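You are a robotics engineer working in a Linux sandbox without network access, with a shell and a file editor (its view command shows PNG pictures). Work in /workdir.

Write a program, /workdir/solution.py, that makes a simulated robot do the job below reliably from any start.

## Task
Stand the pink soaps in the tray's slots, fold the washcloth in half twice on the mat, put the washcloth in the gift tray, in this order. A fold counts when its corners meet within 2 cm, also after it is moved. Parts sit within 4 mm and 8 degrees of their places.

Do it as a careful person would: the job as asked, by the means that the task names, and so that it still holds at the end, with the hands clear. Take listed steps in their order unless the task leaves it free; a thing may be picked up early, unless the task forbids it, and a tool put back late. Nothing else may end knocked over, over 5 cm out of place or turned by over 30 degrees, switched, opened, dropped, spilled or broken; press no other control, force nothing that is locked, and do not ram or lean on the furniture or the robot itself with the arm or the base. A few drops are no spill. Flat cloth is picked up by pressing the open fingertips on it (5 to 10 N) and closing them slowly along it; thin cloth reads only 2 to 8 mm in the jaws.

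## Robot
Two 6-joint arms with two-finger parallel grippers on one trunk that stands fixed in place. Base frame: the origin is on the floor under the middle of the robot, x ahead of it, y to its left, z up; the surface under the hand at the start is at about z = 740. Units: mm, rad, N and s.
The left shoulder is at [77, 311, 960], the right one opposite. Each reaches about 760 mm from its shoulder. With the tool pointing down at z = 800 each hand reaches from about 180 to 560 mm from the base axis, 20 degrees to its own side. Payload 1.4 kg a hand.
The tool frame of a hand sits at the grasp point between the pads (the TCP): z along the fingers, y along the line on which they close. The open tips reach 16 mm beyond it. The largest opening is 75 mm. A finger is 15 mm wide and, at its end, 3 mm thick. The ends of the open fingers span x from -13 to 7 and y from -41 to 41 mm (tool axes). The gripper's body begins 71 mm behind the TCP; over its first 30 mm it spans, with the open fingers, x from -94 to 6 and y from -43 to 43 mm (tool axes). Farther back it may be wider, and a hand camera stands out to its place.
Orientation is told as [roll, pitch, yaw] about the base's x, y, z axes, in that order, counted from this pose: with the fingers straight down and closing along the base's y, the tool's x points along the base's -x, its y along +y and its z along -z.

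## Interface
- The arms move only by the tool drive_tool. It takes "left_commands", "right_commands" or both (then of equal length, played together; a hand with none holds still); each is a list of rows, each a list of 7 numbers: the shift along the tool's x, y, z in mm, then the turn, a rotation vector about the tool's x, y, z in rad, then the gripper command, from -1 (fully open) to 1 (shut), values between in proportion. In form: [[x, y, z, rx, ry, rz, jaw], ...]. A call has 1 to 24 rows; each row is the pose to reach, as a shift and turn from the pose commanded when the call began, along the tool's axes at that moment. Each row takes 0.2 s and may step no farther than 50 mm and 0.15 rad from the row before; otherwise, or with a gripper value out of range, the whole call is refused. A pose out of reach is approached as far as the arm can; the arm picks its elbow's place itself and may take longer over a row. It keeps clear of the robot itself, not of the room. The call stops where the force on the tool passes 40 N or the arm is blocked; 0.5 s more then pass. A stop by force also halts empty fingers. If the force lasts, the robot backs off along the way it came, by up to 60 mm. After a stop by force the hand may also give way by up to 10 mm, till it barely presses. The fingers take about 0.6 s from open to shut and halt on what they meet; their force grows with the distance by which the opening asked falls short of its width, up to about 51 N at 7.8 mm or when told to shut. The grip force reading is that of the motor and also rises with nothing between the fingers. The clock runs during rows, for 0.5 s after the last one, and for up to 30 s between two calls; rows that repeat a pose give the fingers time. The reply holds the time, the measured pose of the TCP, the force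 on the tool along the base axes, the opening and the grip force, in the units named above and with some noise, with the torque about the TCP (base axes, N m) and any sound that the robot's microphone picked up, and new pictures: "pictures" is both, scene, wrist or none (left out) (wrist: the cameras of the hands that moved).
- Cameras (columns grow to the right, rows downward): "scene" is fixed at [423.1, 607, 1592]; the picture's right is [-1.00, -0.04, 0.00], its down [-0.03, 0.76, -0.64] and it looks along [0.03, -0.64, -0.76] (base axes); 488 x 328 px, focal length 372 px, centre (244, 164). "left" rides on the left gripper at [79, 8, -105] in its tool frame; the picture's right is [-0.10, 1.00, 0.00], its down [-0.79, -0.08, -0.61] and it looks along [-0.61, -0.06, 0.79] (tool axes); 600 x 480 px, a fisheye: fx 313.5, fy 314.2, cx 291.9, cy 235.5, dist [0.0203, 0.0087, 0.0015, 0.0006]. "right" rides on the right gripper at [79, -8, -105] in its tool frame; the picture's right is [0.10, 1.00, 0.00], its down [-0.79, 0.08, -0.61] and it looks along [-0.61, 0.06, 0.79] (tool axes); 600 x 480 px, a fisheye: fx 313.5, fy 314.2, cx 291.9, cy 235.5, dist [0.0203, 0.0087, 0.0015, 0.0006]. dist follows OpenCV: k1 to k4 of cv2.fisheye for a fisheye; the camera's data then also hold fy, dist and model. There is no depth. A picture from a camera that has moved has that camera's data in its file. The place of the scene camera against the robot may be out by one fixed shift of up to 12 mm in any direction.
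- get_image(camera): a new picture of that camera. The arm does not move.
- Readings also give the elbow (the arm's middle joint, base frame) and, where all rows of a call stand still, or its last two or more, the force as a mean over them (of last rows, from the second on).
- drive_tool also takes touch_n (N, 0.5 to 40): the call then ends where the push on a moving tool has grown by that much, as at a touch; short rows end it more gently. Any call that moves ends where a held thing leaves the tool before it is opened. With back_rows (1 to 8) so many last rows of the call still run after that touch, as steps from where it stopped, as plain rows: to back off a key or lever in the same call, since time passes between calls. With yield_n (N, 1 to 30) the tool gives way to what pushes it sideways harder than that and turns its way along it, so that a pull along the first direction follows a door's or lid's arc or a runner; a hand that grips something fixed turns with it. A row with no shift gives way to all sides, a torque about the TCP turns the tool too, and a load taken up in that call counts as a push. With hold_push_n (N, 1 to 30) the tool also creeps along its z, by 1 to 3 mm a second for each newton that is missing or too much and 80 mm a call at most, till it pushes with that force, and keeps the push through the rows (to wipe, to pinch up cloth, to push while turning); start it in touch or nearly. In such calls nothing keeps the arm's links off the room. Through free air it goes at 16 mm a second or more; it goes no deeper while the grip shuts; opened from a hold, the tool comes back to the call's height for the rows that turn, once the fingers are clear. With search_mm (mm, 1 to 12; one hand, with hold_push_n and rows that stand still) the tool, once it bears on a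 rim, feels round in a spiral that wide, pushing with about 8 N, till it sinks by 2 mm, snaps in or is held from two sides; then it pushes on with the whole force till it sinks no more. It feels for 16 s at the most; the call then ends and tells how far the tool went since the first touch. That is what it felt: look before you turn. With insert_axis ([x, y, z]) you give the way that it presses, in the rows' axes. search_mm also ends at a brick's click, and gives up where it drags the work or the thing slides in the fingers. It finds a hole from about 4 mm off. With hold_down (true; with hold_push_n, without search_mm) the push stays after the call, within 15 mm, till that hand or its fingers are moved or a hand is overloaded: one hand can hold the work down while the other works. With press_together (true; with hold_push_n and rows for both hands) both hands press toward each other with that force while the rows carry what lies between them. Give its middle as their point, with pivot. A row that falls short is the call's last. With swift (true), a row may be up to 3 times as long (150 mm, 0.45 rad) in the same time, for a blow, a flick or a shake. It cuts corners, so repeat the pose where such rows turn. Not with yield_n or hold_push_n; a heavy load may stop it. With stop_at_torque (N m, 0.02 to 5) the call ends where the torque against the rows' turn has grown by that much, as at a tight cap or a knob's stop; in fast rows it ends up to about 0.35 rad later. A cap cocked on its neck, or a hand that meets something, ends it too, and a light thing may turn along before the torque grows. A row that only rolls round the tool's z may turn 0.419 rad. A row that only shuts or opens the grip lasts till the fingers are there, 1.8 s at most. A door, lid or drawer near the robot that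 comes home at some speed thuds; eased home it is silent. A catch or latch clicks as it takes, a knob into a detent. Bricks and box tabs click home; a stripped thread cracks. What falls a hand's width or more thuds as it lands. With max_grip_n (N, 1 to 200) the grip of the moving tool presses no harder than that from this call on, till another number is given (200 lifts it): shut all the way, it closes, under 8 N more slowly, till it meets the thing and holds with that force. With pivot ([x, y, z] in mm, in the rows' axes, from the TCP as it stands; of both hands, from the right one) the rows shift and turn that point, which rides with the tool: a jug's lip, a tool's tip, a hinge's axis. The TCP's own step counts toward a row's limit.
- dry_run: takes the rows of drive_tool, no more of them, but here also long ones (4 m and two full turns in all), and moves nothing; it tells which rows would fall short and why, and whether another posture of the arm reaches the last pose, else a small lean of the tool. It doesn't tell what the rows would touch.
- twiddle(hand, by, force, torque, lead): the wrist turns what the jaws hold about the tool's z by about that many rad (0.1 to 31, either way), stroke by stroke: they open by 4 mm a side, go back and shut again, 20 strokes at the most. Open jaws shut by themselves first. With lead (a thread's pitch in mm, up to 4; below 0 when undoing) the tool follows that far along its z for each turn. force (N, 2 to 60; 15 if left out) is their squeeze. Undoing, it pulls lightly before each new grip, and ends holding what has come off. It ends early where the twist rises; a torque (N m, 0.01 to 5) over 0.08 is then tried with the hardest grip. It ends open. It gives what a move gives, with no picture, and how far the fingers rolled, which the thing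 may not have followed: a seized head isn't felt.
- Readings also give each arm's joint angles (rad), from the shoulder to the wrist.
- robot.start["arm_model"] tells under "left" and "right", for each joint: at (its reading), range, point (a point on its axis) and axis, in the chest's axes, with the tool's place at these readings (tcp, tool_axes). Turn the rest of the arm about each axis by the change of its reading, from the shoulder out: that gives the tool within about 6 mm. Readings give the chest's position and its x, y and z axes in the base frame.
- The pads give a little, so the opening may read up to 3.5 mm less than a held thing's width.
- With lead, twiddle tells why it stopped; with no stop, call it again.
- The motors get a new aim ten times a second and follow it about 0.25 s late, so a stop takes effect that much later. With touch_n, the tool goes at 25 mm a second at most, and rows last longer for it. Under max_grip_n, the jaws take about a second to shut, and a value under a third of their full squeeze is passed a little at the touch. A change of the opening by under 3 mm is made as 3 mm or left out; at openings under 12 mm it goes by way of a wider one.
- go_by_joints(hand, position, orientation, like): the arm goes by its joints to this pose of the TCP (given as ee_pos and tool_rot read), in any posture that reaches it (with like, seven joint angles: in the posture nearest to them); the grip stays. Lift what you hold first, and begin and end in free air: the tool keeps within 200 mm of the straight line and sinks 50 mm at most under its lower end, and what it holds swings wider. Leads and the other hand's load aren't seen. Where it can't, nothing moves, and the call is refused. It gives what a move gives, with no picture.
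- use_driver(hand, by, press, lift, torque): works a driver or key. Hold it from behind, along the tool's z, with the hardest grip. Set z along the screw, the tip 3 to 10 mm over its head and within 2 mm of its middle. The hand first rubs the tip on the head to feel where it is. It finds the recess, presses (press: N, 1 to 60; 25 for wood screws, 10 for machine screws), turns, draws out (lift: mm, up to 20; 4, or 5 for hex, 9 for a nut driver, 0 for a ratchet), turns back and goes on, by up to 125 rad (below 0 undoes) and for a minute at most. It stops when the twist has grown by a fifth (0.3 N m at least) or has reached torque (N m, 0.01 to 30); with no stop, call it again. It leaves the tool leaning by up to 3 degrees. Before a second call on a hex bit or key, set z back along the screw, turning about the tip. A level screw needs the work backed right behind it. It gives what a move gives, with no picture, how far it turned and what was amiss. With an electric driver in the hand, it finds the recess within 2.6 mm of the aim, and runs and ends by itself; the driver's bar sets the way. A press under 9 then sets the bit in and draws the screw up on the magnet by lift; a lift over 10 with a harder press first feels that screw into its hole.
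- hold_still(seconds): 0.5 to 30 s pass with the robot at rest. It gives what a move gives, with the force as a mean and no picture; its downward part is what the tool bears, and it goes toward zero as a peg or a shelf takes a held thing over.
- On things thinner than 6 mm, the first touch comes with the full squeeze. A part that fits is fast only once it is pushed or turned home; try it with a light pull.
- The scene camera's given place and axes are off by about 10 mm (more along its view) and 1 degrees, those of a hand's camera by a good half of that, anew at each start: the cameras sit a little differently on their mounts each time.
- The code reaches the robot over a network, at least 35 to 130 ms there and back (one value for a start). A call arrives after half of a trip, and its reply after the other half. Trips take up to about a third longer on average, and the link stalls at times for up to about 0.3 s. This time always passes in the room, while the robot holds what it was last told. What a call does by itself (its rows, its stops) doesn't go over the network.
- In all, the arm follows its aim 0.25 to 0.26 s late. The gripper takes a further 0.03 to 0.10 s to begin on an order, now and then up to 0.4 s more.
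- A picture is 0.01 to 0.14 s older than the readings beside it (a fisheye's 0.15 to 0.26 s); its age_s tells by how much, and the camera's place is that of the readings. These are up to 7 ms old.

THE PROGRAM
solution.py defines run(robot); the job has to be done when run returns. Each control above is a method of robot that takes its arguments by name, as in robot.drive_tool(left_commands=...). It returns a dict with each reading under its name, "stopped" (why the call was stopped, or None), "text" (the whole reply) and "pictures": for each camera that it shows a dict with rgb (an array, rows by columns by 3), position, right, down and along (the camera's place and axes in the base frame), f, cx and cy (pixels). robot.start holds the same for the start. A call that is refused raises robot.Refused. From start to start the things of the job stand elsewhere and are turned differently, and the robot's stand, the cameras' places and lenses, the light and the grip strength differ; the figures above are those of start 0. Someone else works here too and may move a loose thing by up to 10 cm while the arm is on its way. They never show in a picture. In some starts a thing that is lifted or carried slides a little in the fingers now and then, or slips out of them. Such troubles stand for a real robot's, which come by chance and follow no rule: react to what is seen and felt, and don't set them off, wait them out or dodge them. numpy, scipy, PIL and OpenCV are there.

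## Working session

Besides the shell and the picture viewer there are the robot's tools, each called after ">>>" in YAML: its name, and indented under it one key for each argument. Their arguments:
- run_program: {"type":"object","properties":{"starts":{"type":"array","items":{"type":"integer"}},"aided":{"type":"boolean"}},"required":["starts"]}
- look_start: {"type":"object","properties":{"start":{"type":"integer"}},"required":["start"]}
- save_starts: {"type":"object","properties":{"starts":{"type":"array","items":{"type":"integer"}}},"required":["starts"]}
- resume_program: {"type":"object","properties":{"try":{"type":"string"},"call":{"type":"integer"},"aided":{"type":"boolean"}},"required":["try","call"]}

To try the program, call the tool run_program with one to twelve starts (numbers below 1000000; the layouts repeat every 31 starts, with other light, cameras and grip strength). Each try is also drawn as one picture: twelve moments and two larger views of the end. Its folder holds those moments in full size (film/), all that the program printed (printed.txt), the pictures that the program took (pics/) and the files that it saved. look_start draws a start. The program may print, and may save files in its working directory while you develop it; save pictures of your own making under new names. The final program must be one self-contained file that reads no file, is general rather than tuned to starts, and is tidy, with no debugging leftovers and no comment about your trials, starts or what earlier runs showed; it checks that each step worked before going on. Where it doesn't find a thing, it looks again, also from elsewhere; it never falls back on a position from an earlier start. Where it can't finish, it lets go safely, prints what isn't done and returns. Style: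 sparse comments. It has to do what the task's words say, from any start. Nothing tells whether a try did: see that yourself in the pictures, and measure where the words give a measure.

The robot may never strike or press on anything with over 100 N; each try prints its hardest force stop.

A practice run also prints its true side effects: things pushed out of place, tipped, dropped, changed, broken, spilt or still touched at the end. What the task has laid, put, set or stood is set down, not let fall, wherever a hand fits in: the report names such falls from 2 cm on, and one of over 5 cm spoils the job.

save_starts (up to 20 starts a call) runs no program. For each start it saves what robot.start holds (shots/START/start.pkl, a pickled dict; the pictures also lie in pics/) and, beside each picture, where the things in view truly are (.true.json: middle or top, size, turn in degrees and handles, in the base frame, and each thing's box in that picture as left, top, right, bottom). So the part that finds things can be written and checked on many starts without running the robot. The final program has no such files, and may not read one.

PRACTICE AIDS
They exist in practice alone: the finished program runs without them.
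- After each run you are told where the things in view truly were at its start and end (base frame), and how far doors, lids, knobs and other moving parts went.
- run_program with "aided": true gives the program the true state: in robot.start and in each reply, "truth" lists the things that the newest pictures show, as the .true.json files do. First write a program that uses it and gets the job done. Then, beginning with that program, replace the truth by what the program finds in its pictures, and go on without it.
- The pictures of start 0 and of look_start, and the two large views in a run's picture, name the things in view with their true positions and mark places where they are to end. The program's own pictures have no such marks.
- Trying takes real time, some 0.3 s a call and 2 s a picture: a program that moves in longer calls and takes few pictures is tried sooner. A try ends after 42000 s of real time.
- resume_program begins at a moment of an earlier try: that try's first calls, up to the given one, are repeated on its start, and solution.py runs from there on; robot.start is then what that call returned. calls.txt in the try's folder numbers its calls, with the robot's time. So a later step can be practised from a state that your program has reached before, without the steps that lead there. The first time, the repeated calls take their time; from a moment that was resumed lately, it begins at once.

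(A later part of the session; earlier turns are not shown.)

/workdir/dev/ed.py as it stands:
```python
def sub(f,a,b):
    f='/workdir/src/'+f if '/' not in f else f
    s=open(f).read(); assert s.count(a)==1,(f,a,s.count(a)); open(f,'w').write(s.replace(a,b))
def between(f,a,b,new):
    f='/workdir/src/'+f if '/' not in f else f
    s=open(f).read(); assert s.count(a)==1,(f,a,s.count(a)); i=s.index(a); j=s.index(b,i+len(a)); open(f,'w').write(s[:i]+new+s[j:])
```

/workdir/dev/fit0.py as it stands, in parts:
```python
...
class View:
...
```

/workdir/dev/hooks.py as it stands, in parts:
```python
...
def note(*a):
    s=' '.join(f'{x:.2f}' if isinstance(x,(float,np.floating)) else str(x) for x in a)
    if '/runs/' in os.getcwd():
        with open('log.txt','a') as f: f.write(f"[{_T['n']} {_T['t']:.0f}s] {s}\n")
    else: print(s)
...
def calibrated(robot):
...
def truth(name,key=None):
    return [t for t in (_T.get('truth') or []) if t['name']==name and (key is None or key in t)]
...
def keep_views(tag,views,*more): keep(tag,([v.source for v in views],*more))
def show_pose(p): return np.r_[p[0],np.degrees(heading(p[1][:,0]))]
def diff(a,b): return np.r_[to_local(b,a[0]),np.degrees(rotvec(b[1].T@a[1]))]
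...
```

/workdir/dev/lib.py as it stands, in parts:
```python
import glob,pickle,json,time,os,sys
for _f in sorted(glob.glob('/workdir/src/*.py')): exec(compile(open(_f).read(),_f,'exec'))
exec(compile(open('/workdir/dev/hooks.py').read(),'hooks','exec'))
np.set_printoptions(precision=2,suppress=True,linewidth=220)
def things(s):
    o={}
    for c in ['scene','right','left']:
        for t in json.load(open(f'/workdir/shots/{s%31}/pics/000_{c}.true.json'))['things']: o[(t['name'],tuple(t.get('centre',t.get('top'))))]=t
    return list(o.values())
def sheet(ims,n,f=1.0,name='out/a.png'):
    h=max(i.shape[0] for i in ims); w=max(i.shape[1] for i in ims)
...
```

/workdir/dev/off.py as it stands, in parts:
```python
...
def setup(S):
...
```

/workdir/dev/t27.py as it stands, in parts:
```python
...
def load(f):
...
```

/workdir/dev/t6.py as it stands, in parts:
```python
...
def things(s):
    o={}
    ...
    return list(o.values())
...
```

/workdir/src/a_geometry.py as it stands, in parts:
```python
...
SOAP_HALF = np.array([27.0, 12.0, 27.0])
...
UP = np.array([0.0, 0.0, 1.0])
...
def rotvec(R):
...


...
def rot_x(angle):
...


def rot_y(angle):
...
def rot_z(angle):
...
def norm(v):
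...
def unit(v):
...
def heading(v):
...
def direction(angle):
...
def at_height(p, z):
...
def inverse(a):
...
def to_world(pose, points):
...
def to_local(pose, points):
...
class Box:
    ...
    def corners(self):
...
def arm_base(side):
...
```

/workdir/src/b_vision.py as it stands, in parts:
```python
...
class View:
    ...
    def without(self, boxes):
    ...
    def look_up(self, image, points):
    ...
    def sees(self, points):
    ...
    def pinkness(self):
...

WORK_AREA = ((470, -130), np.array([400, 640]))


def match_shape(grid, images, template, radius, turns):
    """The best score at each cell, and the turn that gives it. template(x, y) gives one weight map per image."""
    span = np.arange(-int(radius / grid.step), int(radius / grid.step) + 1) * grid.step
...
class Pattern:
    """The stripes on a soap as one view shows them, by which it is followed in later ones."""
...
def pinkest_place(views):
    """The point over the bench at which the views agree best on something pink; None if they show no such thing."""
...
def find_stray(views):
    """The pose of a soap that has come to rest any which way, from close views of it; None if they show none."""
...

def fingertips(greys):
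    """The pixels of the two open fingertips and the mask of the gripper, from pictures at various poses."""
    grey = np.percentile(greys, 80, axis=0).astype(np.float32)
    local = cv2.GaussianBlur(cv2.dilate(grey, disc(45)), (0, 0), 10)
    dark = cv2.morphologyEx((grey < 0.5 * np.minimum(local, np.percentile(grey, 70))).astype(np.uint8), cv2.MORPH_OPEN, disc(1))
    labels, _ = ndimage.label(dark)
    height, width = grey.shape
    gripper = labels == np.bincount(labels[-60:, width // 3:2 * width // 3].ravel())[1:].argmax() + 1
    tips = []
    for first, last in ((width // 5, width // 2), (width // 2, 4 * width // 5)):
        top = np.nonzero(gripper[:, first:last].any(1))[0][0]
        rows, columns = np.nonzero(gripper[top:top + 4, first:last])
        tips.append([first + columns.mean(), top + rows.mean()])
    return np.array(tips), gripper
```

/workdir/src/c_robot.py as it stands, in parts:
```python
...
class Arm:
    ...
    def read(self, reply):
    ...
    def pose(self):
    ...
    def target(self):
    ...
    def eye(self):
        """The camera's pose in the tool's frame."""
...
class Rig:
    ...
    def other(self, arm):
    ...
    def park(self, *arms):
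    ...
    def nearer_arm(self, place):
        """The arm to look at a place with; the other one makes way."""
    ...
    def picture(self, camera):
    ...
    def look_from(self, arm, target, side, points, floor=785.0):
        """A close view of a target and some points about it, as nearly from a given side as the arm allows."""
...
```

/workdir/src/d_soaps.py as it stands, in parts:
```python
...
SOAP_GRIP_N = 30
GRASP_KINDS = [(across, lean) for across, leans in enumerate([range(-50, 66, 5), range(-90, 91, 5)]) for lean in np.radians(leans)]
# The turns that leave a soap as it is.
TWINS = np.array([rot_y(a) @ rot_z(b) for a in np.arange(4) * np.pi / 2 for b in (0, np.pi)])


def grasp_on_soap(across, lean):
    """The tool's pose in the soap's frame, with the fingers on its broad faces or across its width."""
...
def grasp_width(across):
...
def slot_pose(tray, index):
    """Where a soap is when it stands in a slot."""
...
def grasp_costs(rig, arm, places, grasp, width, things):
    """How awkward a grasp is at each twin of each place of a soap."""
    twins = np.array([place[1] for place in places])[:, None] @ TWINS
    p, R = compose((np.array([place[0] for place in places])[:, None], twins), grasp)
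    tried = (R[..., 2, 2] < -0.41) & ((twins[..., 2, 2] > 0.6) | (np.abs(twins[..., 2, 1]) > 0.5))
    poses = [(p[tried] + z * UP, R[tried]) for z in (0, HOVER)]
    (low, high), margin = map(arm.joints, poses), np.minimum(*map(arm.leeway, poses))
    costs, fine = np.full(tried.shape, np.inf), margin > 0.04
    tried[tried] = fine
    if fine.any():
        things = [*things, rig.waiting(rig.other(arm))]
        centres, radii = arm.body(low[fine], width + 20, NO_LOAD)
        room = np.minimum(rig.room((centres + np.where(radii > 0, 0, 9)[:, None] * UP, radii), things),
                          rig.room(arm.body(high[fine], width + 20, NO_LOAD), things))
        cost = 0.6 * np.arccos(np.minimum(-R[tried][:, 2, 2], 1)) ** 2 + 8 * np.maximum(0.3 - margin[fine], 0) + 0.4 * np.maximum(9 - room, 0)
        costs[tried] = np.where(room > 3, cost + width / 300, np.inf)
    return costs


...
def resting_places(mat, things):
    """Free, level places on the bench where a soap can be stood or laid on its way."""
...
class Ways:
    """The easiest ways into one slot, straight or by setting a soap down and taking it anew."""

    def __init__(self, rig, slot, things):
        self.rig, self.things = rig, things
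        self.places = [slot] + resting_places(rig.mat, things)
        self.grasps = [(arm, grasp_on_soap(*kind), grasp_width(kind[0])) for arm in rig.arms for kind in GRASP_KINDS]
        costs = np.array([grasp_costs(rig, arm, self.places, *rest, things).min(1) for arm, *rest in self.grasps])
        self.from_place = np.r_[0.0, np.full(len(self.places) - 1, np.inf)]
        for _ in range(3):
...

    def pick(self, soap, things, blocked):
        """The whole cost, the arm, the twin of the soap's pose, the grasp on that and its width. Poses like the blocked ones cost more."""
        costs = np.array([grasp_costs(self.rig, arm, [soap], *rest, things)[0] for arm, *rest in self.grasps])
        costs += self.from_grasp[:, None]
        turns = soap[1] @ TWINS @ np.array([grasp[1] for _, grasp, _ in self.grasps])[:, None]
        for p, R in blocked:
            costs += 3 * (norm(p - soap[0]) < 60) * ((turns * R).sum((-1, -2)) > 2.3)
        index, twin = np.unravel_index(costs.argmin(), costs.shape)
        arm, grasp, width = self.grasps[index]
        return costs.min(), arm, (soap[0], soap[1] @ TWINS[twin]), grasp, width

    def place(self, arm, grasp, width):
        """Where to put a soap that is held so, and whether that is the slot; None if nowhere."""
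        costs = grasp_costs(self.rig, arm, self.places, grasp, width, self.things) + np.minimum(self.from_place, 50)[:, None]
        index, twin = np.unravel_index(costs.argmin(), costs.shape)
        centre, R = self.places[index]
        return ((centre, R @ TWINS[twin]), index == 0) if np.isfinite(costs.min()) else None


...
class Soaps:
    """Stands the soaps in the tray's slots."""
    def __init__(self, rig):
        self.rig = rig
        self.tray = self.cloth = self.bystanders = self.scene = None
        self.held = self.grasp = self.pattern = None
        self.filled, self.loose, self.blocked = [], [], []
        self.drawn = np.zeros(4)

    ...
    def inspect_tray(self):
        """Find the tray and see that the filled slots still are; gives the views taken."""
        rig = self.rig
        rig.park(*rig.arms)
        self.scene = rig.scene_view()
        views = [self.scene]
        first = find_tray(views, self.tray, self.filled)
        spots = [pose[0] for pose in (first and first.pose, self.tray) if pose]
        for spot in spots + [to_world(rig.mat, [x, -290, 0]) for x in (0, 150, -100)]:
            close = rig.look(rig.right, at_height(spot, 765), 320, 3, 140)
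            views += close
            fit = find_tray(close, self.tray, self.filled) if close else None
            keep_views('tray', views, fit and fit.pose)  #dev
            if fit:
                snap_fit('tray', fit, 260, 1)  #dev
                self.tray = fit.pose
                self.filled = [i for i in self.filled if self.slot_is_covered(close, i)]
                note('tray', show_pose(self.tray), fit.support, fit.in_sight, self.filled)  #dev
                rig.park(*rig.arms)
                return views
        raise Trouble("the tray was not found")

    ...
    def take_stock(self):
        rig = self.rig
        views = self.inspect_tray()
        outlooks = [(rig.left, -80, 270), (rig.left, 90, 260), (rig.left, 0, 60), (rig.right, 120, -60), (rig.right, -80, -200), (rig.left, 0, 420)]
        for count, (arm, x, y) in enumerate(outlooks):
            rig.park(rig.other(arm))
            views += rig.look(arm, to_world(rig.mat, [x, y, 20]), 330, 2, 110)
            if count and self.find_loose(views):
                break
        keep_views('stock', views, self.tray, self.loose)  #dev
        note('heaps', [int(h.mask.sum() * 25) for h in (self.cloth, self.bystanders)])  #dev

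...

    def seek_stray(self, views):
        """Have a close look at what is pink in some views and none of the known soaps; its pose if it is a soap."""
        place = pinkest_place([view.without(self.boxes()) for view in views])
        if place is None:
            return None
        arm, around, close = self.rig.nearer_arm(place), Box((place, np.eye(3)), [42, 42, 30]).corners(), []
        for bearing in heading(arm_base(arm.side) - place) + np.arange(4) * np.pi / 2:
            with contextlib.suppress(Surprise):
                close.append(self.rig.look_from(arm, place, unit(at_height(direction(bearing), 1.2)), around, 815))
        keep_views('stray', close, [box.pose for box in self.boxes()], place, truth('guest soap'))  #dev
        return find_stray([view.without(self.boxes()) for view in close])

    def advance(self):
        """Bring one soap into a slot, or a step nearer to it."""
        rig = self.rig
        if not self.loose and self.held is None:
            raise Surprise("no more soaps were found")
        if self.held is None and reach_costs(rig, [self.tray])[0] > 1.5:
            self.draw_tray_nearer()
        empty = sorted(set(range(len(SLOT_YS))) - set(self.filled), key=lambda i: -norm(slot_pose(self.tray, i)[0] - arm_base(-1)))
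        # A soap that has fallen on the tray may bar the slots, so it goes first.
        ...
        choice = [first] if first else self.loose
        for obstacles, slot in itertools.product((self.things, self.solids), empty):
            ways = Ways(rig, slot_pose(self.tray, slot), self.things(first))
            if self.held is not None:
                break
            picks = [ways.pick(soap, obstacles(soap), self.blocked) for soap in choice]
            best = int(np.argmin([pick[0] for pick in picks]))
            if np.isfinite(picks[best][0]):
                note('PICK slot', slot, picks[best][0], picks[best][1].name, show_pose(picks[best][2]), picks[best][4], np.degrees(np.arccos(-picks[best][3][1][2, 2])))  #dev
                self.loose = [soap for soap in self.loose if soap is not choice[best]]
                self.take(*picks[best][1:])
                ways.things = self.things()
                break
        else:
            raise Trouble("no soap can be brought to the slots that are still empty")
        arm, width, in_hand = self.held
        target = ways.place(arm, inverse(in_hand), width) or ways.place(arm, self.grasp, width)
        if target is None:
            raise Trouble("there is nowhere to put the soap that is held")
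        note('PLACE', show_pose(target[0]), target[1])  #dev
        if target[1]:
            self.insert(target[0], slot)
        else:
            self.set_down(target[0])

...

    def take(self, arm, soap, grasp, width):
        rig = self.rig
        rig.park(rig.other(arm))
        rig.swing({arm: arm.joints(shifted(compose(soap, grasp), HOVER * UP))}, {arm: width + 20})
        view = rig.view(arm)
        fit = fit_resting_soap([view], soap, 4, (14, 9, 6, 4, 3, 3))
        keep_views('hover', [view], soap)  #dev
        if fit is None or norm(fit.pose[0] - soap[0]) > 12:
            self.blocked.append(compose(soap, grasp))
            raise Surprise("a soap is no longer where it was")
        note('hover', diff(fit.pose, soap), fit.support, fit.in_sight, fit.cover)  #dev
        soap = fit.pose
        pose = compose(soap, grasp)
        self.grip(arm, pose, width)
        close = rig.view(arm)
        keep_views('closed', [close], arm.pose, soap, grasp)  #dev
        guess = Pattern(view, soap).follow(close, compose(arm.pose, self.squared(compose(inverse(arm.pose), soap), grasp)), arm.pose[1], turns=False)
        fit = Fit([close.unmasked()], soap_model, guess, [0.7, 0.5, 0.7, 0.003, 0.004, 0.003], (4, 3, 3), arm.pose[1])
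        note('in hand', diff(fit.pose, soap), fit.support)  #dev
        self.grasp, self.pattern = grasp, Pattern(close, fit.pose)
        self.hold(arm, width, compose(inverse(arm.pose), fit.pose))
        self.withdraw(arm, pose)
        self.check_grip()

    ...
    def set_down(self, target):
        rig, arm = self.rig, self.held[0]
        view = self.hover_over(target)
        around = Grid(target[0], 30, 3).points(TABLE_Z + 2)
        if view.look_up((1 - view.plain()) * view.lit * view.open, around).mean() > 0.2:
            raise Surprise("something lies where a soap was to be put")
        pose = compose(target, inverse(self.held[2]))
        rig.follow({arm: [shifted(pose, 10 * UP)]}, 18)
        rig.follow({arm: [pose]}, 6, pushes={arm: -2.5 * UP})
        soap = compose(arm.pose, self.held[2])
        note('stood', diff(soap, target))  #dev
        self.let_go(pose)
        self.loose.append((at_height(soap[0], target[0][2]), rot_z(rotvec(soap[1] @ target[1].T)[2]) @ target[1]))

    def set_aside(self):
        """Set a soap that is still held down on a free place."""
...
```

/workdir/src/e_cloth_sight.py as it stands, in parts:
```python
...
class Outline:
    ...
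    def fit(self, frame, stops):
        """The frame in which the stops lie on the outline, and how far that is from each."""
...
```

View /workdir/out/a.png

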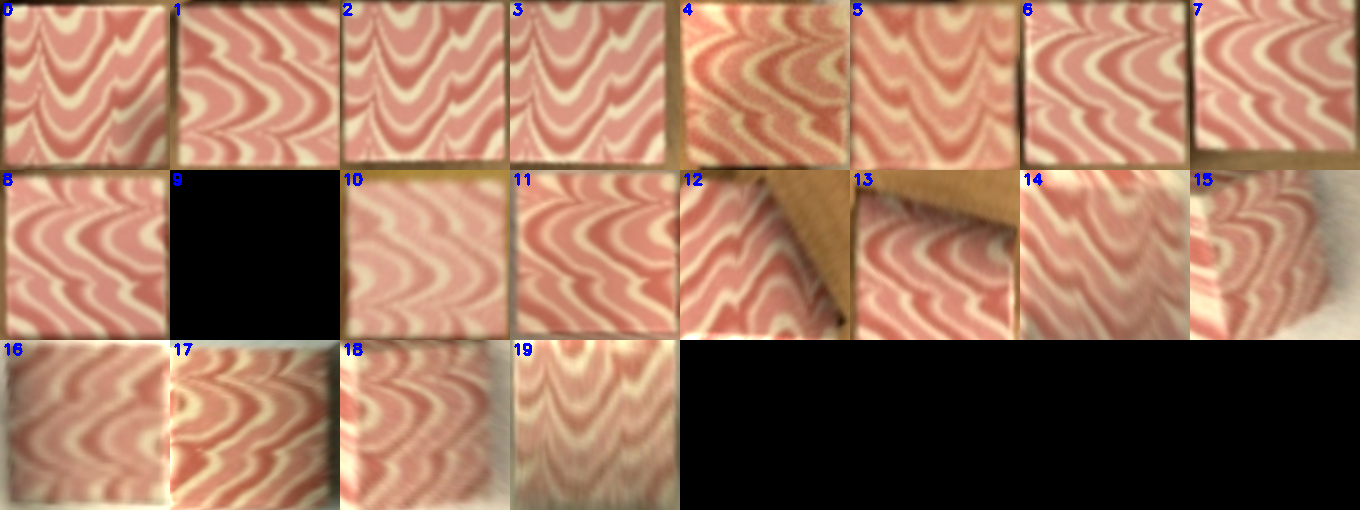

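```bash
cd /workdir; cat > dev/t111.py <<'E'
# the wave of the stripes, and margins of the way-up test
exec(open('/workdir/dev/lib.py').read())
from scipy.optimize import minimize
S=pickle.load(open('/workdir/out/strays.pkl','rb'))
f,srcs,boxes,P,tr=S[2]; views=[View(*s) for s in srcs]
X=np.arange(-24,25,3.0)
def lines(wave,eye,shift=0):
    z=np.arange(-16,17,1.0)[:,None]+wave
    return np.stack([X+shift+0*z,0*z+np.copysign(12,eye[1]),z],-1)
def score(w):
    return sum(v.look_up(v.pinkness(),to_world(P,lines(w-w.mean(),to_local(P,v.pose[0])))).mean(1).var() for v in views)
w=np.interp(-X,[-27,-20,-15,-9,-4,2,11,15,27],[0,-5,3,-9,-12,-7,6,3,14]).astype(float)
print(score(w))
for it in range(6):
    for i in range(len(X)):
        c=[w+d*np.eye(len(X))[i] for d in np.arange(-3,3.1,0.5)]; w=max(c,key=score)
print(score(w)); print((w-(w.max()+w.min())/2).round(1).tolist())
E
python3 dev/t111.py; grep -n "SOAP_" src/a_geometry.py; sed -n '/def look_from/,/^    def [a-z_]*(self.*/p' src/c_robot.py | head -40
```

```text
0.008526342
0.030155886
[15.0, 11.3, 7.0, 3.3, 2.0, 1.9, -2.4, -7.3, -11.4, -14.4, -15.0, -13.7, -10.7, -1.7, -3.5, -5.0, -4.9]
27:SOAP_HALF = np.array([27.0, 12.0, 27.0])
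28:SOAP_ROUNDING = 2.0
    def look_from(self, arm, target, side, points, floor=785.0):
        """A close view of a target and some points about it, as nearly from a given side as the arm allows."""
        random = np.random.default_rng(self.looks)
        self.looks += 1
        yaw, lean, roll, distance, x, y = random.uniform([-np.pi, -0.9, -0.7, 150, -0.16, -0.35], [np.pi, 1.2, 0.7, 280, 0.25, 0.35], (80000, 6)).T
        R = hand_turn(yaw, lean) @ rot_x(roll)
        back = -turned(R, unit(LINE_OF_SIGHT + np.c_[x, y, 0 * x]))
        eye = target + back * distance[:, None]
        costs = np.where(in_sight(points - eye[:, None], R).all(-1), norm(back - side) + distance / 700, np.inf)
        some = np.argsort(costs)[:4000]
        poses = eye[some] - R[some] @ arm.eye()[0], R[some]
        q, fine = arm.joints(poses), (arm.margin(poses) > 0.08) & np.isfinite(costs[some])
        fine[fine] = (self.room(arm.body(q[fine], FULL_OPENING), floor=floor) > 25) & (self.gap({arm: q[fine]}) > 40)
        if not fine.any():
            raise Surprise("the %s hand can't get a close view" % arm.name)
        costs = np.where(fine, costs[some] + 0.04 * norm(q - arm.q) + arm.stretch(q), np.inf)
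        self.swing({arm: q[costs.argmin()]}, arm.empty_opening(), floor)
        return self.view(arm)

    def hidden_by_fingers(self, arm, picture):
```

```bash
cd /workdir; cp -r src old/src_1520; python3 - <<'E'
exec(open('dev/ed.py').read())
sub('src/a_geometry.py',"SOAP_ROUNDING = 2.0\n","""SOAP_ROUNDING = 2.0
# The stripes on a soap's broad faces follow one wave: its height every 3 mm across the soap.
SOAP_WAVE = np.array([15, 11, 7, 3, 2, 2, -2, -7, -11, -14, -15, -14, -11, -2, -4, -5, -5])
""")
sub('src/d_soaps.py',"""# The turns that leave a soap as it is.
TWINS = np.array([rot_y(a) @ rot_z(b) for a in np.arange(4) * np.pi / 2 for b in (0, np.pi)])
""","")
sub('src/b_vision.py',"""WORK_AREA = ((470, -130), np.array([400, 640]))
""","""WORK_AREA = ((470, -130), np.array([400, 640]))
# The turns that leave a soap's shape as it is: onto each of its four edges, and from there end for end.
ROLLS = rot_y(np.arange(4) * np.pi / 2)
TWINS = np.array([roll @ rot_z(flip) for roll in ROLLS for flip in (0, np.pi)])
""")
sub('src/b_vision.py',"""def fingertips(greys):""",'''def right_way_up(views, soap):
    """The twin of a soap's pose whose z axis leads to its top edge, as told by its stripes."""
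    x, z = np.broadcast_arrays(np.arange(-24, 25, 3) + np.arange(-4, 5)[:, None, None], SOAP_WAVE + np.arange(-10, 11)[:, None])
    twins, scores = soap[1] @ TWINS, np.full(len(TWINS), 1e-3)
    for view, (index, R) in itertools.product(views, enumerate(twins)):
        face = np.copysign(SOAP_HALF[1], (view.pose[0] - soap[0]) @ R[:, 1])
        points = to_world((soap[0], R), np.stack([x, 0 * x + face, z], -1))
        steps = np.diff(view.look_up(view.pinkness(), points), axis=1) * view.sees(points)[:, 1:]
        scores[index] += (np.tanh(30 * steps).mean(-1) ** 2).mean(-1).max()
    note('  WAY UP', soap[0], np.sort(scores.reshape(4, 2).max(1)), twins[scores.argmax()][:, 2])  #dev
    return soap[0], twins[np.argmax(scores * (1 + 0.2 * twins[:, 2, 2]))]


def fingertips(greys):''')
E
cat > dev/t112.py <<'E'
exec(open('/workdir/dev/lib.py').read())
for i,(f,srcs,boxes,P,tr) in enumerate(pickle.load(open('/workdir/out/strays.pkl','rb'))):
    views=[View(*s) for s in srcs]; Q=right_way_up(views,P); t=min(tr,key=lambda t:norm(np.array(t['centre'])-P[0]))
    print('     ',i,len(views),'yaw',round(np.degrees(heading(Q[1][:,0]))),t['yaw'],'tilt',round(np.degrees(np.arccos(Q[1][2,2]))),t['tilt'])
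E
python3 dev/t112.py | paste - - | cut -c1-200
```

```text
  WAY UP [ 445.52 -298.83  759.84] [0.29 0.3  0.35 1.78] [-0.55  0.83 -0.02]	      0 4 yaw -146 -146.0 tilt 91 90
  WAY UP [ 548.65 -300.41  759.94] [0.25 0.29 0.36 1.72] [0.72 0.69 0.01]	      1 4 yaw 134 134.0 tilt 89 90
  WAY UP [ 540.07 -354.39  762.15] [0.28 0.28 0.34 1.8 ] [ 0.2  -0.98 -0.  ]	      2 4 yaw 12 12.0 tilt 90 90
  WAY UP [ 539.97 -354.06  761.25] [0.35 0.35 0.59 1.72] [ 0.2  -0.98 -0.01]	      3 4 yaw 11 12.0 tilt 91 90
  WAY UP [ 396.44 -667.32  787.53] [0.29 0.31 0.34 1.5 ] [0.99 0.15 0.04]	      4 4 yaw 98 99.0 tilt 88 90
  WAY UP [ 358.48 -692.88  784.64] [0.27 0.32 0.41 1.46] [-0.62 -0.78  0.01]	      5 4 yaw 142 142.0 tilt 90 90
  WAY UP [ 551.8  -337.46  762.42] [0.29 0.33 0.4  1.5 ] [ 0.36 -0.93  0.02]	      6 4 yaw 21 21.0 tilt 89 90
  WAY UP [ 550.94 -338.92  761.94] [0.33 0.36 0.53 1.46] [ 0.35 -0.93 -0.05]	      7 4 yaw 21 21.0 tilt 93 90
  WAY UP [ 451.84 -216.13  760.62] [0.31 0.32 0.33 1.67] [ 0.97 -0.23  0.02]	      8 4 yaw 77 76.0 tilt 89 90
  WAY UP [ 369.57 -801.71  753.37] [0.02 0.02 0.02 0.02] [-0.13  0.99 -0.01]	      9 4 yaw 7 -176.0 tilt 90 90
  WAY UP [ 385.11 -305.54  762.43] [0.23 0.28 0.29 1.22] [-0.88 -0.46 -0.05]	      10 4 yaw -62 -62.0 tilt 93 93
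  WAY UP [339.15 181.83 753.61] [0.29 0.31 0.36 1.66] [-0. -1. -0.]	      11 4 yaw 0 1.0 tilt 90 90
  WAY UP [ 320.37 -242.59  785.12] [0.12 0.13 0.19 0.29] [-0.44  0.73  0.52]	      12 4 yaw 126 121.0 tilt 59 58
  WAY UP [ 315.66 -233.64  788.88] [0.11 0.15 0.2  0.42] [-0.51  0.82 -0.26]	      13 4 yaw -74 -73.0 tilt 105 104
  WAY UP [570.71 293.25 771.3 ] [0.13 0.16 0.16 0.53] [ 0.01 -0.02  1.  ]	      14 4 yaw -45 -46.0 tilt 1 0
  WAY UP [571.46 294.36 766.89] [0.14 0.14 0.16 0.2 ] [0.31 0.01 0.95]	      15 4 yaw -48 -46.0 tilt 18 0
  WAY UP [559.24 284.7  769.15] [0.11 0.11 0.14 0.35] [-0.    0.01  1.  ]	      16 4 yaw -47 -46.0 tilt 0 0
  WAY UP [ 335.61 -162.78  770.87] [0.12 0.21 0.22 0.91] [-0.    0.01  1.  ]	      17 4 yaw 58 58.0 tilt 0 0
  WAY UP [571.16 294.21 767.29] [0.16 0.18 0.18 0.44] [0.07 0.07 1.  ]	      18 4 yaw -46 -46.0 tilt 6 0
  WAY UP [  49.98 -514.62  772.04] [0.12 0.13 0.17 0.3 ] [0.02 0.02 1.  ]	      19 4 yaw -149 -149.0 tilt 2 0
```

```bash
cd /workdir; python3 - <<'E'
exec(open('dev/ed.py').read())
f='src/d_soaps.py'
sub('src/b_vision.py',"(1 + 0.2 * twins[:, 2, 2])","(1 + 0.3 * twins[:, 2, 2])")
sub(f,"for lean in np.radians(leans)]\n","""for lean in np.radians(leans)]
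# Which edge of a soap's pose each edge of each of its twins is, and the other way round.
EDGE_OF_POSE = ((TWINS[:, None] @ ROLLS)[..., 2] @ ROLLS[..., 2].T).argmax(-1)
EDGE_OF_TWIN = EDGE_OF_POSE.argsort(1)
""")
sub(f,"""    tried = (R[..., 2, 2] < -0.41) & ((twins[..., 2, 2] > 0.6) | (np.abs(twins[..., 2, 1]) > 0.5))
""","""    tried, sideways = R[..., 2, 2] < -0.41, (twins[..., 2, 2] < 0.6) & (np.abs(twins[..., 2, 1]) < 0.5)
""")
sub(f,"""        costs[tried] = np.where(room > 3, cost + width / 300, np.inf)
    return costs
""","""        costs[tried] = np.where(room > 3, cost + width / 300, np.inf)
    return costs + 1.8 * sideways
""")
between(f,'''    """The easiest ways into one slot, straight''','''    def pick(self, soap''','''    """The easiest ways into one slot, straight or by setting a soap down and taking it anew, for each edge that may be its top."""

    def __init__(self, rig, slot, things):
        self.rig, self.things = rig, things
        self.places = [slot] + resting_places(rig.mat, things)
        self.grasps = [(arm, grasp_on_soap(*kind), grasp_width(kind[0])) for arm in rig.arms for kind in GRASP_KINDS]
        costs = np.array([grasp_costs(rig, arm, self.places, *rest, things) for arm, *rest in self.grasps])[..., None]
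        self.from_place = np.vstack([[0, 20, 20, 20], np.full((len(self.places) - 1, len(ROLLS)), np.inf)])
        for _ in range(4):
            self.from_grasp = (costs + self.from_place[:, EDGE_OF_POSE]).min((1, 2))
            self.from_place[1:] = 2.0 + (costs[:, 1:] + self.from_grasp[:, None, EDGE_OF_TWIN]).min((0, 2))

''')
sub(f,"        costs += self.from_grasp[:, None]\n","        costs += self.from_grasp[:, EDGE_OF_TWIN[:, 0]]\n")
sub(f,"""The whole cost, the arm, the twin of the soap's pose, the grasp on that and its width. Poses like the blocked ones cost more.""","""The whole cost, the arm, a twin of the soap's pose, the grasp on that, its width and its top edge. Blocked poses cost more.""")
sub(f,"(soap[0], soap[1] @ TWINS[twin]), grasp, width\n","(soap[0], soap[1] @ TWINS[twin]), grasp, width, EDGE_OF_TWIN[twin, 0]\n")
sub(f,"def place(self, arm, grasp, width):","def place(self, arm, grasp, width, top):")
sub(f,"np.minimum(self.from_place, 50)[:, None]","np.minimum(self.from_place, 50)[:, EDGE_OF_POSE[:, top]]")
sub(f,"ways.place(arm, inverse(in_hand), width) or ways.place(arm, self.grasp, width)","ways.place(arm, inverse(in_hand), width, self.top) or ways.place(arm, self.grasp, width, self.top)")
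sub(f,"self.held = self.grasp = self.pattern = None","self.held = self.grasp = self.top = self.pattern = None")
sub(f,"def take(self, arm, soap, grasp, width):","def take(self, arm, soap, grasp, width, top):")
sub(f,"self.grasp, self.pattern = grasp, Pattern(close, fit.pose)","self.grasp, self.top, self.pattern = grasp, top, Pattern(close, fit.pose)")
sub(f,"rot_z(rotvec(soap[1] @ target[1].T)[2]) @ target[1]))","rot_z(rotvec(soap[1] @ target[1].T)[2]) @ target[1] @ ROLLS[self.top]))")
sub(f,"""        rig = self.rig
        views = self.inspect_tray()
""","""        rig, known = self.rig, self.loose
        views = self.inspect_tray()
""")
sub(f,"""        keep_views('stock',""","""        self.loose = [self.with_top(soap, known) for soap in self.loose]
        keep_views('stock',""")
between(f,"    def seek_stray(self, views):","    def advance(self):",'''    def look_round(self, place):
        """Close views of a soap's place from all sides."""
        arm, around, close = self.rig.nearer_arm(place), Box((place, np.eye(3)), [42, 42, 30]).corners(), []
        self.rig.park(self.rig.other(arm))
        for bearing in heading(arm_base(arm.side) - place) + np.arange(4) * np.pi / 2:
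            with contextlib.suppress(Surprise):
                close.append(self.rig.look_from(arm, place, unit(at_height(direction(bearing), 1.2)), around, 815))
        return close

    def seek_stray(self, views):
        """Have a close look at what is pink in some views and none of the known soaps; its pose if it is a soap."""
        place = pinkest_place([view.without(self.boxes()) for view in views])
        return None if place is None else find_stray([view.without(self.boxes()) for view in self.look_round(place)])

    def with_top(self, soap, known):
        """A soap's pose with the z axis leading to its top edge. One that may have tumbled gets a close look for that."""
        twins = soap[1] @ TWINS
        for centre, R in known:
            match = (twins * R).sum((1, 2))
            if norm(centre - soap[0]) < 15 and match.max() > 2.8:
                return soap[0], twins[match.argmax()]
        note('  true', [(t['centre'], t['yaw'], t['tilt']) for t in truth('guest soap') if norm(t['centre'] - soap[0]) < 30])  #dev
        return right_way_up(self.look_round(soap[0]) if self.grasp or self.blocked else [], soap)

''')
sub(f,"np.degrees(np.arccos(-picks[best][3][1][2, 2])))  #dev","np.degrees(np.arccos(-picks[best][3][1][2, 2])), 'top', picks[best][5], picks[best][2][1][2])  #dev")
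sub(f,"note('PLACE', show_pose(target[0]), target[1])","note('PLACE', show_pose(target[0]), target[1], target[0][1][2])")
E
cat dev/ed.py; sed -n '/^class Ways/,/^# ---/p' src/d_soaps.py | head -24; cat dev/off.py; cat exp/e41.py
```

```text
def sub(f,a,b):
    f='/workdir/src/'+f if '/' not in f else f
    s=open(f).read(); assert s.count(a)==1,(f,a,s.count(a)); open(f,'w').write(s.replace(a,b))
def between(f,a,b,new):
    f='/workdir/src/'+f if '/' not in f else f
    s=open(f).read(); assert s.count(a)==1,(f,a,s.count(a)); i=s.index(a); j=s.index(b,i+len(a)); open(f,'w').write(s[:i]+new+s[j:])
class Ways:
    """The easiest ways into one slot, straight or by setting a soap down and taking it anew, for each edge that may be its top."""

    def __init__(self, rig, slot, things):
        self.rig, self.things = rig, things
        self.places = [slot] + resting_places(rig.mat, things)
        self.grasps = [(arm, grasp_on_soap(*kind), grasp_width(kind[0])) for arm in rig.arms for kind in GRASP_KINDS]
        costs = np.array([grasp_costs(rig, arm, self.places, *rest, things) for arm, *rest in self.grasps])[..., None]
        self.from_place = np.vstack([[0, 20, 20, 20], np.full((len(self.places) - 1, len(ROLLS)), np.inf)])
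        for _ in range(4):
            self.from_grasp = (costs + self.from_place[:, EDGE_OF_POSE]).min((1, 2))
            self.from_place[1:] = 2.0 + (costs[:, 1:] + self.from_grasp[:, None, EDGE_OF_TWIN]).min((0, 2))

    def pick(self, soap, things, blocked):
        """The whole cost, the arm, a twin of the soap's pose, the grasp on that, its width and its top edge. Blocked poses cost more."""
        costs = np.array([grasp_costs(self.rig, arm, [soap], *rest, things)[0] for arm, *rest in self.grasps])
        costs += self.from_grasp[:, EDGE_OF_TWIN[:, 0]]
        turns = soap[1] @ TWINS @ np.array([grasp[1] for _, grasp, _ in self.grasps])[:, None]
        for p, R in blocked:
            costs += 3 * (norm(p - soap[0]) < 60) * ((turns * R).sum((-1, -2)) > 2.3)
        index, twin = np.unravel_index(costs.argmin(), costs.shape)
        arm, grasp, width = self.grasps[index]
        return costs.min(), arm, (soap[0], soap[1] @ TWINS[twin]), grasp, width, EDGE_OF_TWIN[twin, 0]

exec(open('/workdir/dev/lib.py').read())
class Rb:
    def __init__(s,S): s.start=pickle.load(open(f'/workdir/shots/{S}/start.pkl','rb'))
    def get_image(s,camera): return {'stopped':None,'text':'','pictures':s.start['pictures']}
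def setup(S):
    rig=Rig(Rb(S)); T=things(S)
    mat=[t for t in T if t['name']=='mat'][0]; tray=[t for t in T if t['name']=='gift tray' and 'centre' in t][0]
    c=np.array(mat['top'],float); yaw=heading(c)+wrap(np.radians(mat['yaw'])-heading(c),np.pi/2)
    rig.mat=(at_height(c,MAT_Z),rot_z(yaw))
    soaps=Soaps(rig); soaps.tray=(at_height(tray['centre'],TABLE_Z),rot_z(np.radians(tray['yaw']))); soaps.filled=[0,1,2,3]
    bar=[t for t in T if 'banded' in t['name']]
    soaps.bystanders=[Box((np.array(b['centre'],float),rot_z(np.radians(b['yaw']))),np.array(b['size'])/2) for b in bar[:1]+[dict(centre=[0,0,0],yaw=0,size=[1,1,1])]][0]; soaps.cloth=Box((np.zeros(3),np.eye(3)),[1,1,1])
    for a in rig.arms: a.q=a.goal=rig.rests[a]
    cloth=[t for t in T if t['name']=='washcloth'][0]
    return rig,Washcloth(rig,soaps),cloth,T
def drop(soaps, spot, tilt):
    rig=soaps.rig
    best=None
    for soap in soaps.loose:
        for arm in rig.arms:
            for kind in GRASP_KINDS[:24]:
                g,w=grasp_on_soap(*kind),grasp_width(kind[0])
                c=grasp_costs(rig,arm,[soap],g,w,soaps.things(soap))[0]
                places=[(spot+40*UP,rot_z(y)@rot_x(tilt)) for y in np.arange(6)*np.pi/6+0.3]
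                d=grasp_costs(rig,arm,places,g,w,[])
                if best is None or c.min()+d.min()<best[0]:
                    i,t=np.unravel_index(d.argmin(),d.shape)
                    best=(c.min()+d.min(),soap,arm,(soap[0],soap[1]@TWINS[c.argmin()]),g,w,(places[i][0],places[i][1]@TWINS[t]))
    if not np.isfinite(best[0]): note('NO DROP'); return
    soaps.loose=[s for s in soaps.loose if s is not best[1]]
    soaps.take(*best[2:6]); arm=best[2]
    rig.swing({arm:arm.joints(shifted(compose(best[6],best[4]),60*UP))}); rig.follow({arm:[shifted(compose(best[6],best[4]),10*UP)]})
    rig.stay([arm],5,{arm:75}); soaps.held,arm.load=None,NO_LOAD
    rig.follow({arm:[shifted(arm.target,60*UP)]})
    note('DROPPED')
def run(robot):
    rig,mat=calibrated(robot); soaps=Soaps(rig); _T['fits']=False
    soaps.take_stock()
    S=int(os.getcwd().split('start')[-1]); R=np.random.default_rng(S)
    cloth=at_height(soaps.cloth.grid.xy[soaps.cloth.mask].mean(0)+R.uniform(-30,30,2),752)
    spots_=[cloth,to_world(soaps.tray,[BED_X+R.uniform(-50,50),R.uniform(-50,50),45]),to_world(soaps.tray,[R.uniform(50,110),R.uniform(-70,70),55])]
    for spot in spots_:
        try: drop(soaps,spot,R.uniform(-0.5,0.5))
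        except Surprise as e: note('drop surprise',e)
    rig.park(*rig.arms); rig.picture('scene'); note('TRUE',[(t['centre'],t['yaw'],t['tilt']) for t in truth('guest soap')])
    try: soaps.run(); note('SOAPS DONE')
    except Trouble as e: note('TROUBLE',e)
    rig.park(*rig.arms)
```

```bash
cd /workdir; cat > dev/t113.py <<'E'
# plans for tumbled soaps, offline
exec(open('/workdir/dev/off.py').read())
for S in map(int,sys.argv[1:]):
    rig,w,cloth,T=setup(S); soaps=w.soaps; soaps.filled=[0,1,3]
    soaps.cloth=Box((np.array(cloth['centre'],float),np.eye(3)),[95,95,25])
    real=[(np.array(t['centre'],float),rot_z(np.radians(t['yaw']))) for t in T if t['name']=='guest soap']
    t0=time.time(); ways=Ways(rig,slot_pose(soaps.tray,2),soaps.things()); line='%d %.1fs'%(S,time.time()-t0)
    for k,M in enumerate([*ROLLS,rot_x(np.pi/2),rot_x(np.pi/2)@ROLLS[2]]):
        soap=(at_height(real[0][0],767 if k<4 else 752),real[0][1]@M); s=''
        for n in range(6):
            cost,arm,twin,grasp,width,top=ways.pick(soap,soaps.things(),[])
            if not np.isfinite(cost): s+='NONE'; break
            assert abs((twin[1]@ROLLS[top])[:,2]@soap[1][:,2]-1)<1e-6
            target,last=ways.place(arm,grasp,width,top); soap=(target[0],target[1]@ROLLS[top])
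            s+=('%.1f'%cost if not n else '')+arm.name[0]+('L' if abs(soap[1][2,1])>0.5 else '^>v'[int(round(1-soap[1][2,2]))])
            if last: break
        line+=' | '+s
    print(line,flush=True)
E
nproc; for a in "0 1 2 3" "4 5 8 9" "11 12 21 22"; do python3 dev/t113.py $a & done; wait
```

```text
2
0 2.6s | 0.9r^ | 5.2r^r^ | 9.9l>r^r^ | 5.2l^r^ | 6.2lLl^r^ | 6.3lLl^r^
4 4.2s | 0.6r^ | 4.9r>r^ | 7.5rLl^r^ | 2.9r^ | 3.7r^r^ | 6.0l^r^
5 3.1s | 1.0r^ | 4.9l>r^ | 8.7l>r^ | 4.9l>r^ | 6.2lLl^r^ | 6.1l>r^
11 9.9s | 3.0l^r^ | 5.5r^r^ | 6.7lvrLr^ | 6.7l>rLr^ | 3.9rLr^ | 3.9rLr^
1 7.3s | 0.8r^ | 4.9l>l^ | 6.7lvlLr^ | 2.8l^ | 3.9rLr^ | 3.9rLr^
8 4.5s | 0.4r^ | 2.7r^ | 7.1lLrLr^ | 4.7lLr^ | 3.3l^r^ | 4.5lLr^
12 4.1s | 1.5r^ | 6.7l>r^ | 6.7lLr^r^ | 5.6l^r^ | 4.1l^r^ | 5.7lLr^r^
2 3.0s | 1.5r^ | 6.1l>r^ | 5.9lLr^ | 5.8r>r^ | 3.7l^r^ | 4.5rLr^
9 3.3s | 0.6r^ | 5.3l^r^ | 7.4r>r^ | 5.5r>r^ | 4.4l^r^ | 6.1lLr^r^
21 3.8s | 0.4r^ | 4.9r^r^ | 6.6rLrLr^ | 5.6r>r^ | 1.6r^ | 4.2rLr^
3 3.4s | 0.6r^ | 6.4r>r^ | 6.6lvrLr^ | 5.2l^r^ | 3.9rLr^ | 3.9rLr^
22 3.3s | 0.2r^ | 4.9l^r^ | 6.6rLr^ | 4.9r>r^ | 4.7rLr^ | 3.3r^r^
```

```bash
cd /workdir; cat > exp/e50.py <<'E'
def tumble(soaps, i, k):
    rig=soaps.rig; soap=soaps.loose[i]=(soaps.loose[i][0],soaps.loose[i][1]@ROLLS[k])
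    for n in range(4):
        ways=Ways(rig,slot_pose(soaps.tray,1),soaps.things()); pick=ways.pick(soap,soaps.things(soap),[])
        note('SETUP PICK',pick[0],pick[1].name,show_pose(pick[2]),pick[4],np.degrees(np.arccos(-pick[3][1][2,2])),pick[5],pick[2][1][2])
        soaps.loose=[s for s in soaps.loose if s is not soap]; soaps.take(*pick[1:]); ways.things=soaps.things(); ways.from_place[0]=99
        arm,width,in_hand=soaps.held; target=ways.place(arm,inverse(in_hand),width,soaps.top)
        note('SETUP PLACE',show_pose(target[0]),target[0][1][2]); soaps.set_down(target[0]); soap=soaps.loose[-1]
        if soap[1][2,2]>0.9: break
def run(robot):
    rig,mat=calibrated(robot); soaps=Soaps(rig); soaps.take_stock()
    S=int(os.getcwd().split('start')[-1])
    for k in (2,1+2*(S%2)):
        try: tumble(soaps,0,k)
        except Surprise as e: note('setup surprise',e); soaps.set_aside()
    soaps.loose=soaps.loose[:2]
    rig.park(*rig.arms); rig.picture('scene'); note('TRUE',[(t['centre'],t['yaw'],t['tilt']) for t in truth('guest soap')])
    try: soaps.run(); note('SOAPS DONE')
    except Trouble as e: note('TROUBLE',e)
    rig.park(*rig.arms); rig.picture('scene'); note('TRUE',[(t['centre'],t['yaw'],t['tilt']) for t in truth('guest soap')])
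E
python3 dev/build.py exp/e50.py
```

```text
(no output)
```

>>> run_program:
  starts: [9,12]
  aided: true

```text
start 9: the program crashed; ended at 190 s after 100 calls; force stops 0; side effects: gift soap3 is still touched; picture: runs/100_start9/film.png
truly, at the start (base frame, mm): gift tray middle [561.0, -225.0, 756.0], turned -8.0 degrees; guest soap middle [346.0, 241.0, 767.0], turned -136.0 degrees; guest soap middle [629.0, 297.0, 767.0], turned 1.0 degrees; guest soap middle [443.0, 223.0, 767.0], turned 157.0 degrees; guest soap middle [528.0, 237.0, 767.0], turned 45.0 degrees; washcloth middle [441.0, 23.0, 760.0], its own corners [[454.0, 25.0, 745.0], [529.0, -59.0, 745.0], [321.0, 30.0, 745.0], [446.0, 162.0, 746.0]], 40% lying open; mat top [488.0, 10.0, 742.0], turned -90.0 degrees; gift tray top [527.0, -220.0, 746.0], turned -8.0 degrees; brown mailer right front ear middle [370.0, 483.0, 741.0], turned to -0.0 degrees (shut 90.0, open 0.0); brown mailer front wall middle [369.0, 590.0, 741.0], turned to 0.0 degrees (shut 90.0, open 0.0); brown mailer right outer wall middle [447.0, 474.0, 741.0], turned to -0.0 degrees (shut 90.0, open 0.0); brown mailer right wall top middle [447.0, 443.0, 741.0], turned to -0.0 degrees (shut 90.0, open 0.0); brown mailer right inner wall middle [447.0, 413.0, 741.0], turned to -0.0 degrees (shut 90.0, open 0.0); brown mailer middle [447.0, 590.0, 741.0], turned -90.0 degrees; banded soap bar middle [448.0, 320.0, 755.0], turned -4.0 degrees; brown mailer left front ear middle [370.0, 697.0, 741.0], turned to -0.0 degrees (shut 90.0, open 0.0)
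truly, at the end (base frame, mm): gift tray middle [561.0, -225.0, 756.0], turned -8.0 degrees; guest soap middle [346.0, 241.0, 767.0], turned -136.0 degrees; guest soap middle [354.0, -106.0, 769.0], turned 0.0 degrees; guest soap middle [443.0, 223.0, 767.0], turned 157.0 degrees; guest soap middle [362.0, -104.0, 825.0], turned 0.0 degrees; washcloth middle [441.0, 23.0, 760.0], its own corners [[454.0, 25.0, 745.0], [529.0, -59.0, 745.0], [321.0, 30.0, 745.0], [446.0, 162.0, 746.0]], 40% lying open; mat top [488.0, 10.0, 742.0], turned -90.0 degrees; gift tray top [527.0, -220.0, 746.0], turned -8.0 degrees; banded soap bar middle [448.0, 320.0, 755.0], turned -4.0 degrees
truly, parts that move: brown mailer right front ear turns from 90 (shut) to 0 (open) degrees: -0 at the start, -0 to -0 on the way, -0 at the end; brown mailer front wall turns from 90 (shut) to 0 (open) degrees: 0 at the start, 0 to 0 on the way, 0 at the end; brown mailer right outer wall turns from 90 (shut) to 0 (open) degrees: -0 at the start, -0 to -0 on the way, -0 at the end; brown mailer right wall top turns from 90 (shut) to 0 (open) degrees: -0 at the start, -0 to -0 on the way, -0 at the end; brown mailer right inner wall turns from 90 (shut) to 0 (open) degrees: -0 at the start, -0 to -0 on the way, -0 at the end; brown mailer left front ear turns from 90 (shut) to 0 (open) degrees: -0 at the start, -0 to -0 on the way, -0 at the end; brown mailer right back ear turns from 90 (shut) to 0 (open) degrees: 0 at the start, 0 to 0 on the way, 0 at the end; brown mailer right lid wing turns from 90 (shut) to 0 (open) degrees: 0 at the start, 0 to 0 on the way, 0 at the end
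Traceback (most recent call last):
  File "solution.py", line 2880, in run
    try: tumble(soaps,0,k)
         ~~~~~~^^^^^^^^^^^
  File "solution.py", line 2874, in tumble
    note('SETUP PLACE',show_pose(target[0]),target[0][1][2]); soaps.set_down(target[0]); soap=soaps.loose[-1]
                                                              ~~~~~~~~~~~~~~^^^^^^^^^^^
  File "solution.py", line 1794, in set_down
    raise Surprise("something lies where a soap was to be put")
<run_path>.Surprise: something lies where a soap was to be put

During handling of the above exception, another exception occurred:

Traceback (most recent call last):
  File "solution.py", line 2881, in run
    except Surprise as e: note('setup surprise',e); soaps.set_aside()
                                                    ~~~~~~~~~~~~~~~^^
  File "solution.py", line 1811, in set_aside
    self.set_down((places[index][0], places[index][1] @ TWINS[twin]))
    ~~~~~~~~~~~~~^^^^^^^^^^^^^^^^^^^^^^^^^^^^^^^^^^^^^^^^^^^^^^^^^^^^
  File "solution.py", line 1794, in set_down
    raise Surprise("something lies where a soap was to be put")
<run_path>.Surprise: something lies where a soap was to be put

start 12: the program ran to its end; ended at 646 s after 319 calls; force stops 0; side effects: none; picture: runs/100_start12/film.png
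truly, at the start (base frame, mm): gift tray middle [487.0, -245.0, 756.0], turned -56.0 degrees; guest soap middle [476.0, 225.0, 767.0], turned -62.0 degrees; guest soap middle [287.0, 261.0, 767.0], turned -153.0 degrees; guest soap middle [384.0, 237.0, 767.0], turned 102.0 degrees; guest soap middle [602.0, 255.0, 767.0], turned -176.0 degrees; washcloth middle [353.0, 13.0, 761.0], its own corners [[392.0, 32.0, 745.0], [428.0, -75.0, 745.0], [241.0, 7.0, 744.0], [354.0, 163.0, 746.0]], 37% lying open; mat top [438.0, 10.0, 742.0], turned -90.0 degrees; gift tray top [468.0, -217.0, 747.0], turned -56.0 degrees; banded soap bar middle [398.0, 320.0, 755.0], turned -4.0 degrees; brown mailer right inner wall middle [397.0, 413.0, 741.0], turned to -0.0 degrees (shut 90.0, open 0.0); brown mailer right wall top middle [397.0, 443.0, 741.0], turned to -0.0 degrees (shut 90.0, open 0.0); brown mailer right front ear middle [319.0, 483.0, 741.0], turned to -0.0 degrees (shut 90.0, open 0.0); brown mailer right outer wall middle [397.0, 474.0, 741.0], turned to -0.0 degrees (shut 90.0, open 0.0)
truly, at the end (base frame, mm): gift tray middle [488.0, -246.0, 757.0], turned -55.0 degrees; guest soap middle [478.0, -366.0, 772.0], turned 124.0 degrees; guest soap middle [602.0, -280.0, 772.0], turned 124.0 degrees; guest soap middle [520.0, -337.0, 772.0], turned -56.0 degrees; guest soap middle [561.0, -310.0, 772.0], turned -55.0 degrees; washcloth middle [353.0, 13.0, 761.0], its own corners [[392.0, 32.0, 745.0], [428.0, -75.0, 745.0], [241.0, 7.0, 744.0], [354.0, 163.0, 746.0]], 37% lying open; mat top [438.0, 10.0, 742.0], turned -90.0 degrees; gift tray top [469.0, -218.0, 747.0], turned -55.0 degrees; banded soap bar middle [399.0, 317.0, 755.0], turned -4.0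 degrees; brown mailer right inner wall middle [397.0, 413.0, 741.0], turned to -0.0 degrees (shut 90.0, open 0.0); brown mailer right wall top middle [397.0, 443.0, 741.0], turned to -0.0 degrees (shut 90.0, open 0.0); brown mailer right outer wall middle [397.0, 474.0, 741.0], turned to -0.0 degrees (shut 90.0, open 0.0); brown mailer right back ear middle [475.0, 483.0, 741.0], turned to 0.0 degrees (shut 90.0, open 0.0); brown mailer middle [397.0, 590.0, 741.0], turned -90.0 degrees; brown mailer back wall middle [476.0, 590.0, 741.0], turned to -0.0 degrees (shut 90.0, open 0.0); brown mailer right lid wing middle [554.0, 493.0, 741.0], turned to 0.0 degrees (shut 90.0, open 0.0)
truly, parts that move: brown mailer right inner wall turns from 90 (shut) to 0 (open) degrees: -0 at the start, -0 to -0 on the way, -0 at the end; brown mailer right wall top turns from 90 (shut) to 0 (open) degrees: -0 at the start, -0 to -0 on the way, -0 at the end; brown mailer right front ear turns from 90 (shut) to 0 (open) degrees: -0 at the start, -0 to -0 on the way, -0 at the end; brown mailer right outer wall turns from 90 (shut) to 0 (open) degrees: -0 at the start, -0 to -0 on the way, -0 at the end; brown mailer front wall turns from 90 (shut) to 0 (open) degrees: 0 at the start, 0 to 0 on the way, 0 at the end; brown mailer right back ear turns from 90 (shut) to 0 (open) degrees: 0 at the start, 0 to 0 on the way, 0 at the end; brown mailer right lid wing turns from 90 (shut) to 0 (open) degrees: 0 at the start, 0 to 0 on the way, 0 at the end; brown mailer back wall turns from 90 (shut) to 0 (open) degrees: -0 at the start, -0 to -0 on the way, -0 at the end
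```

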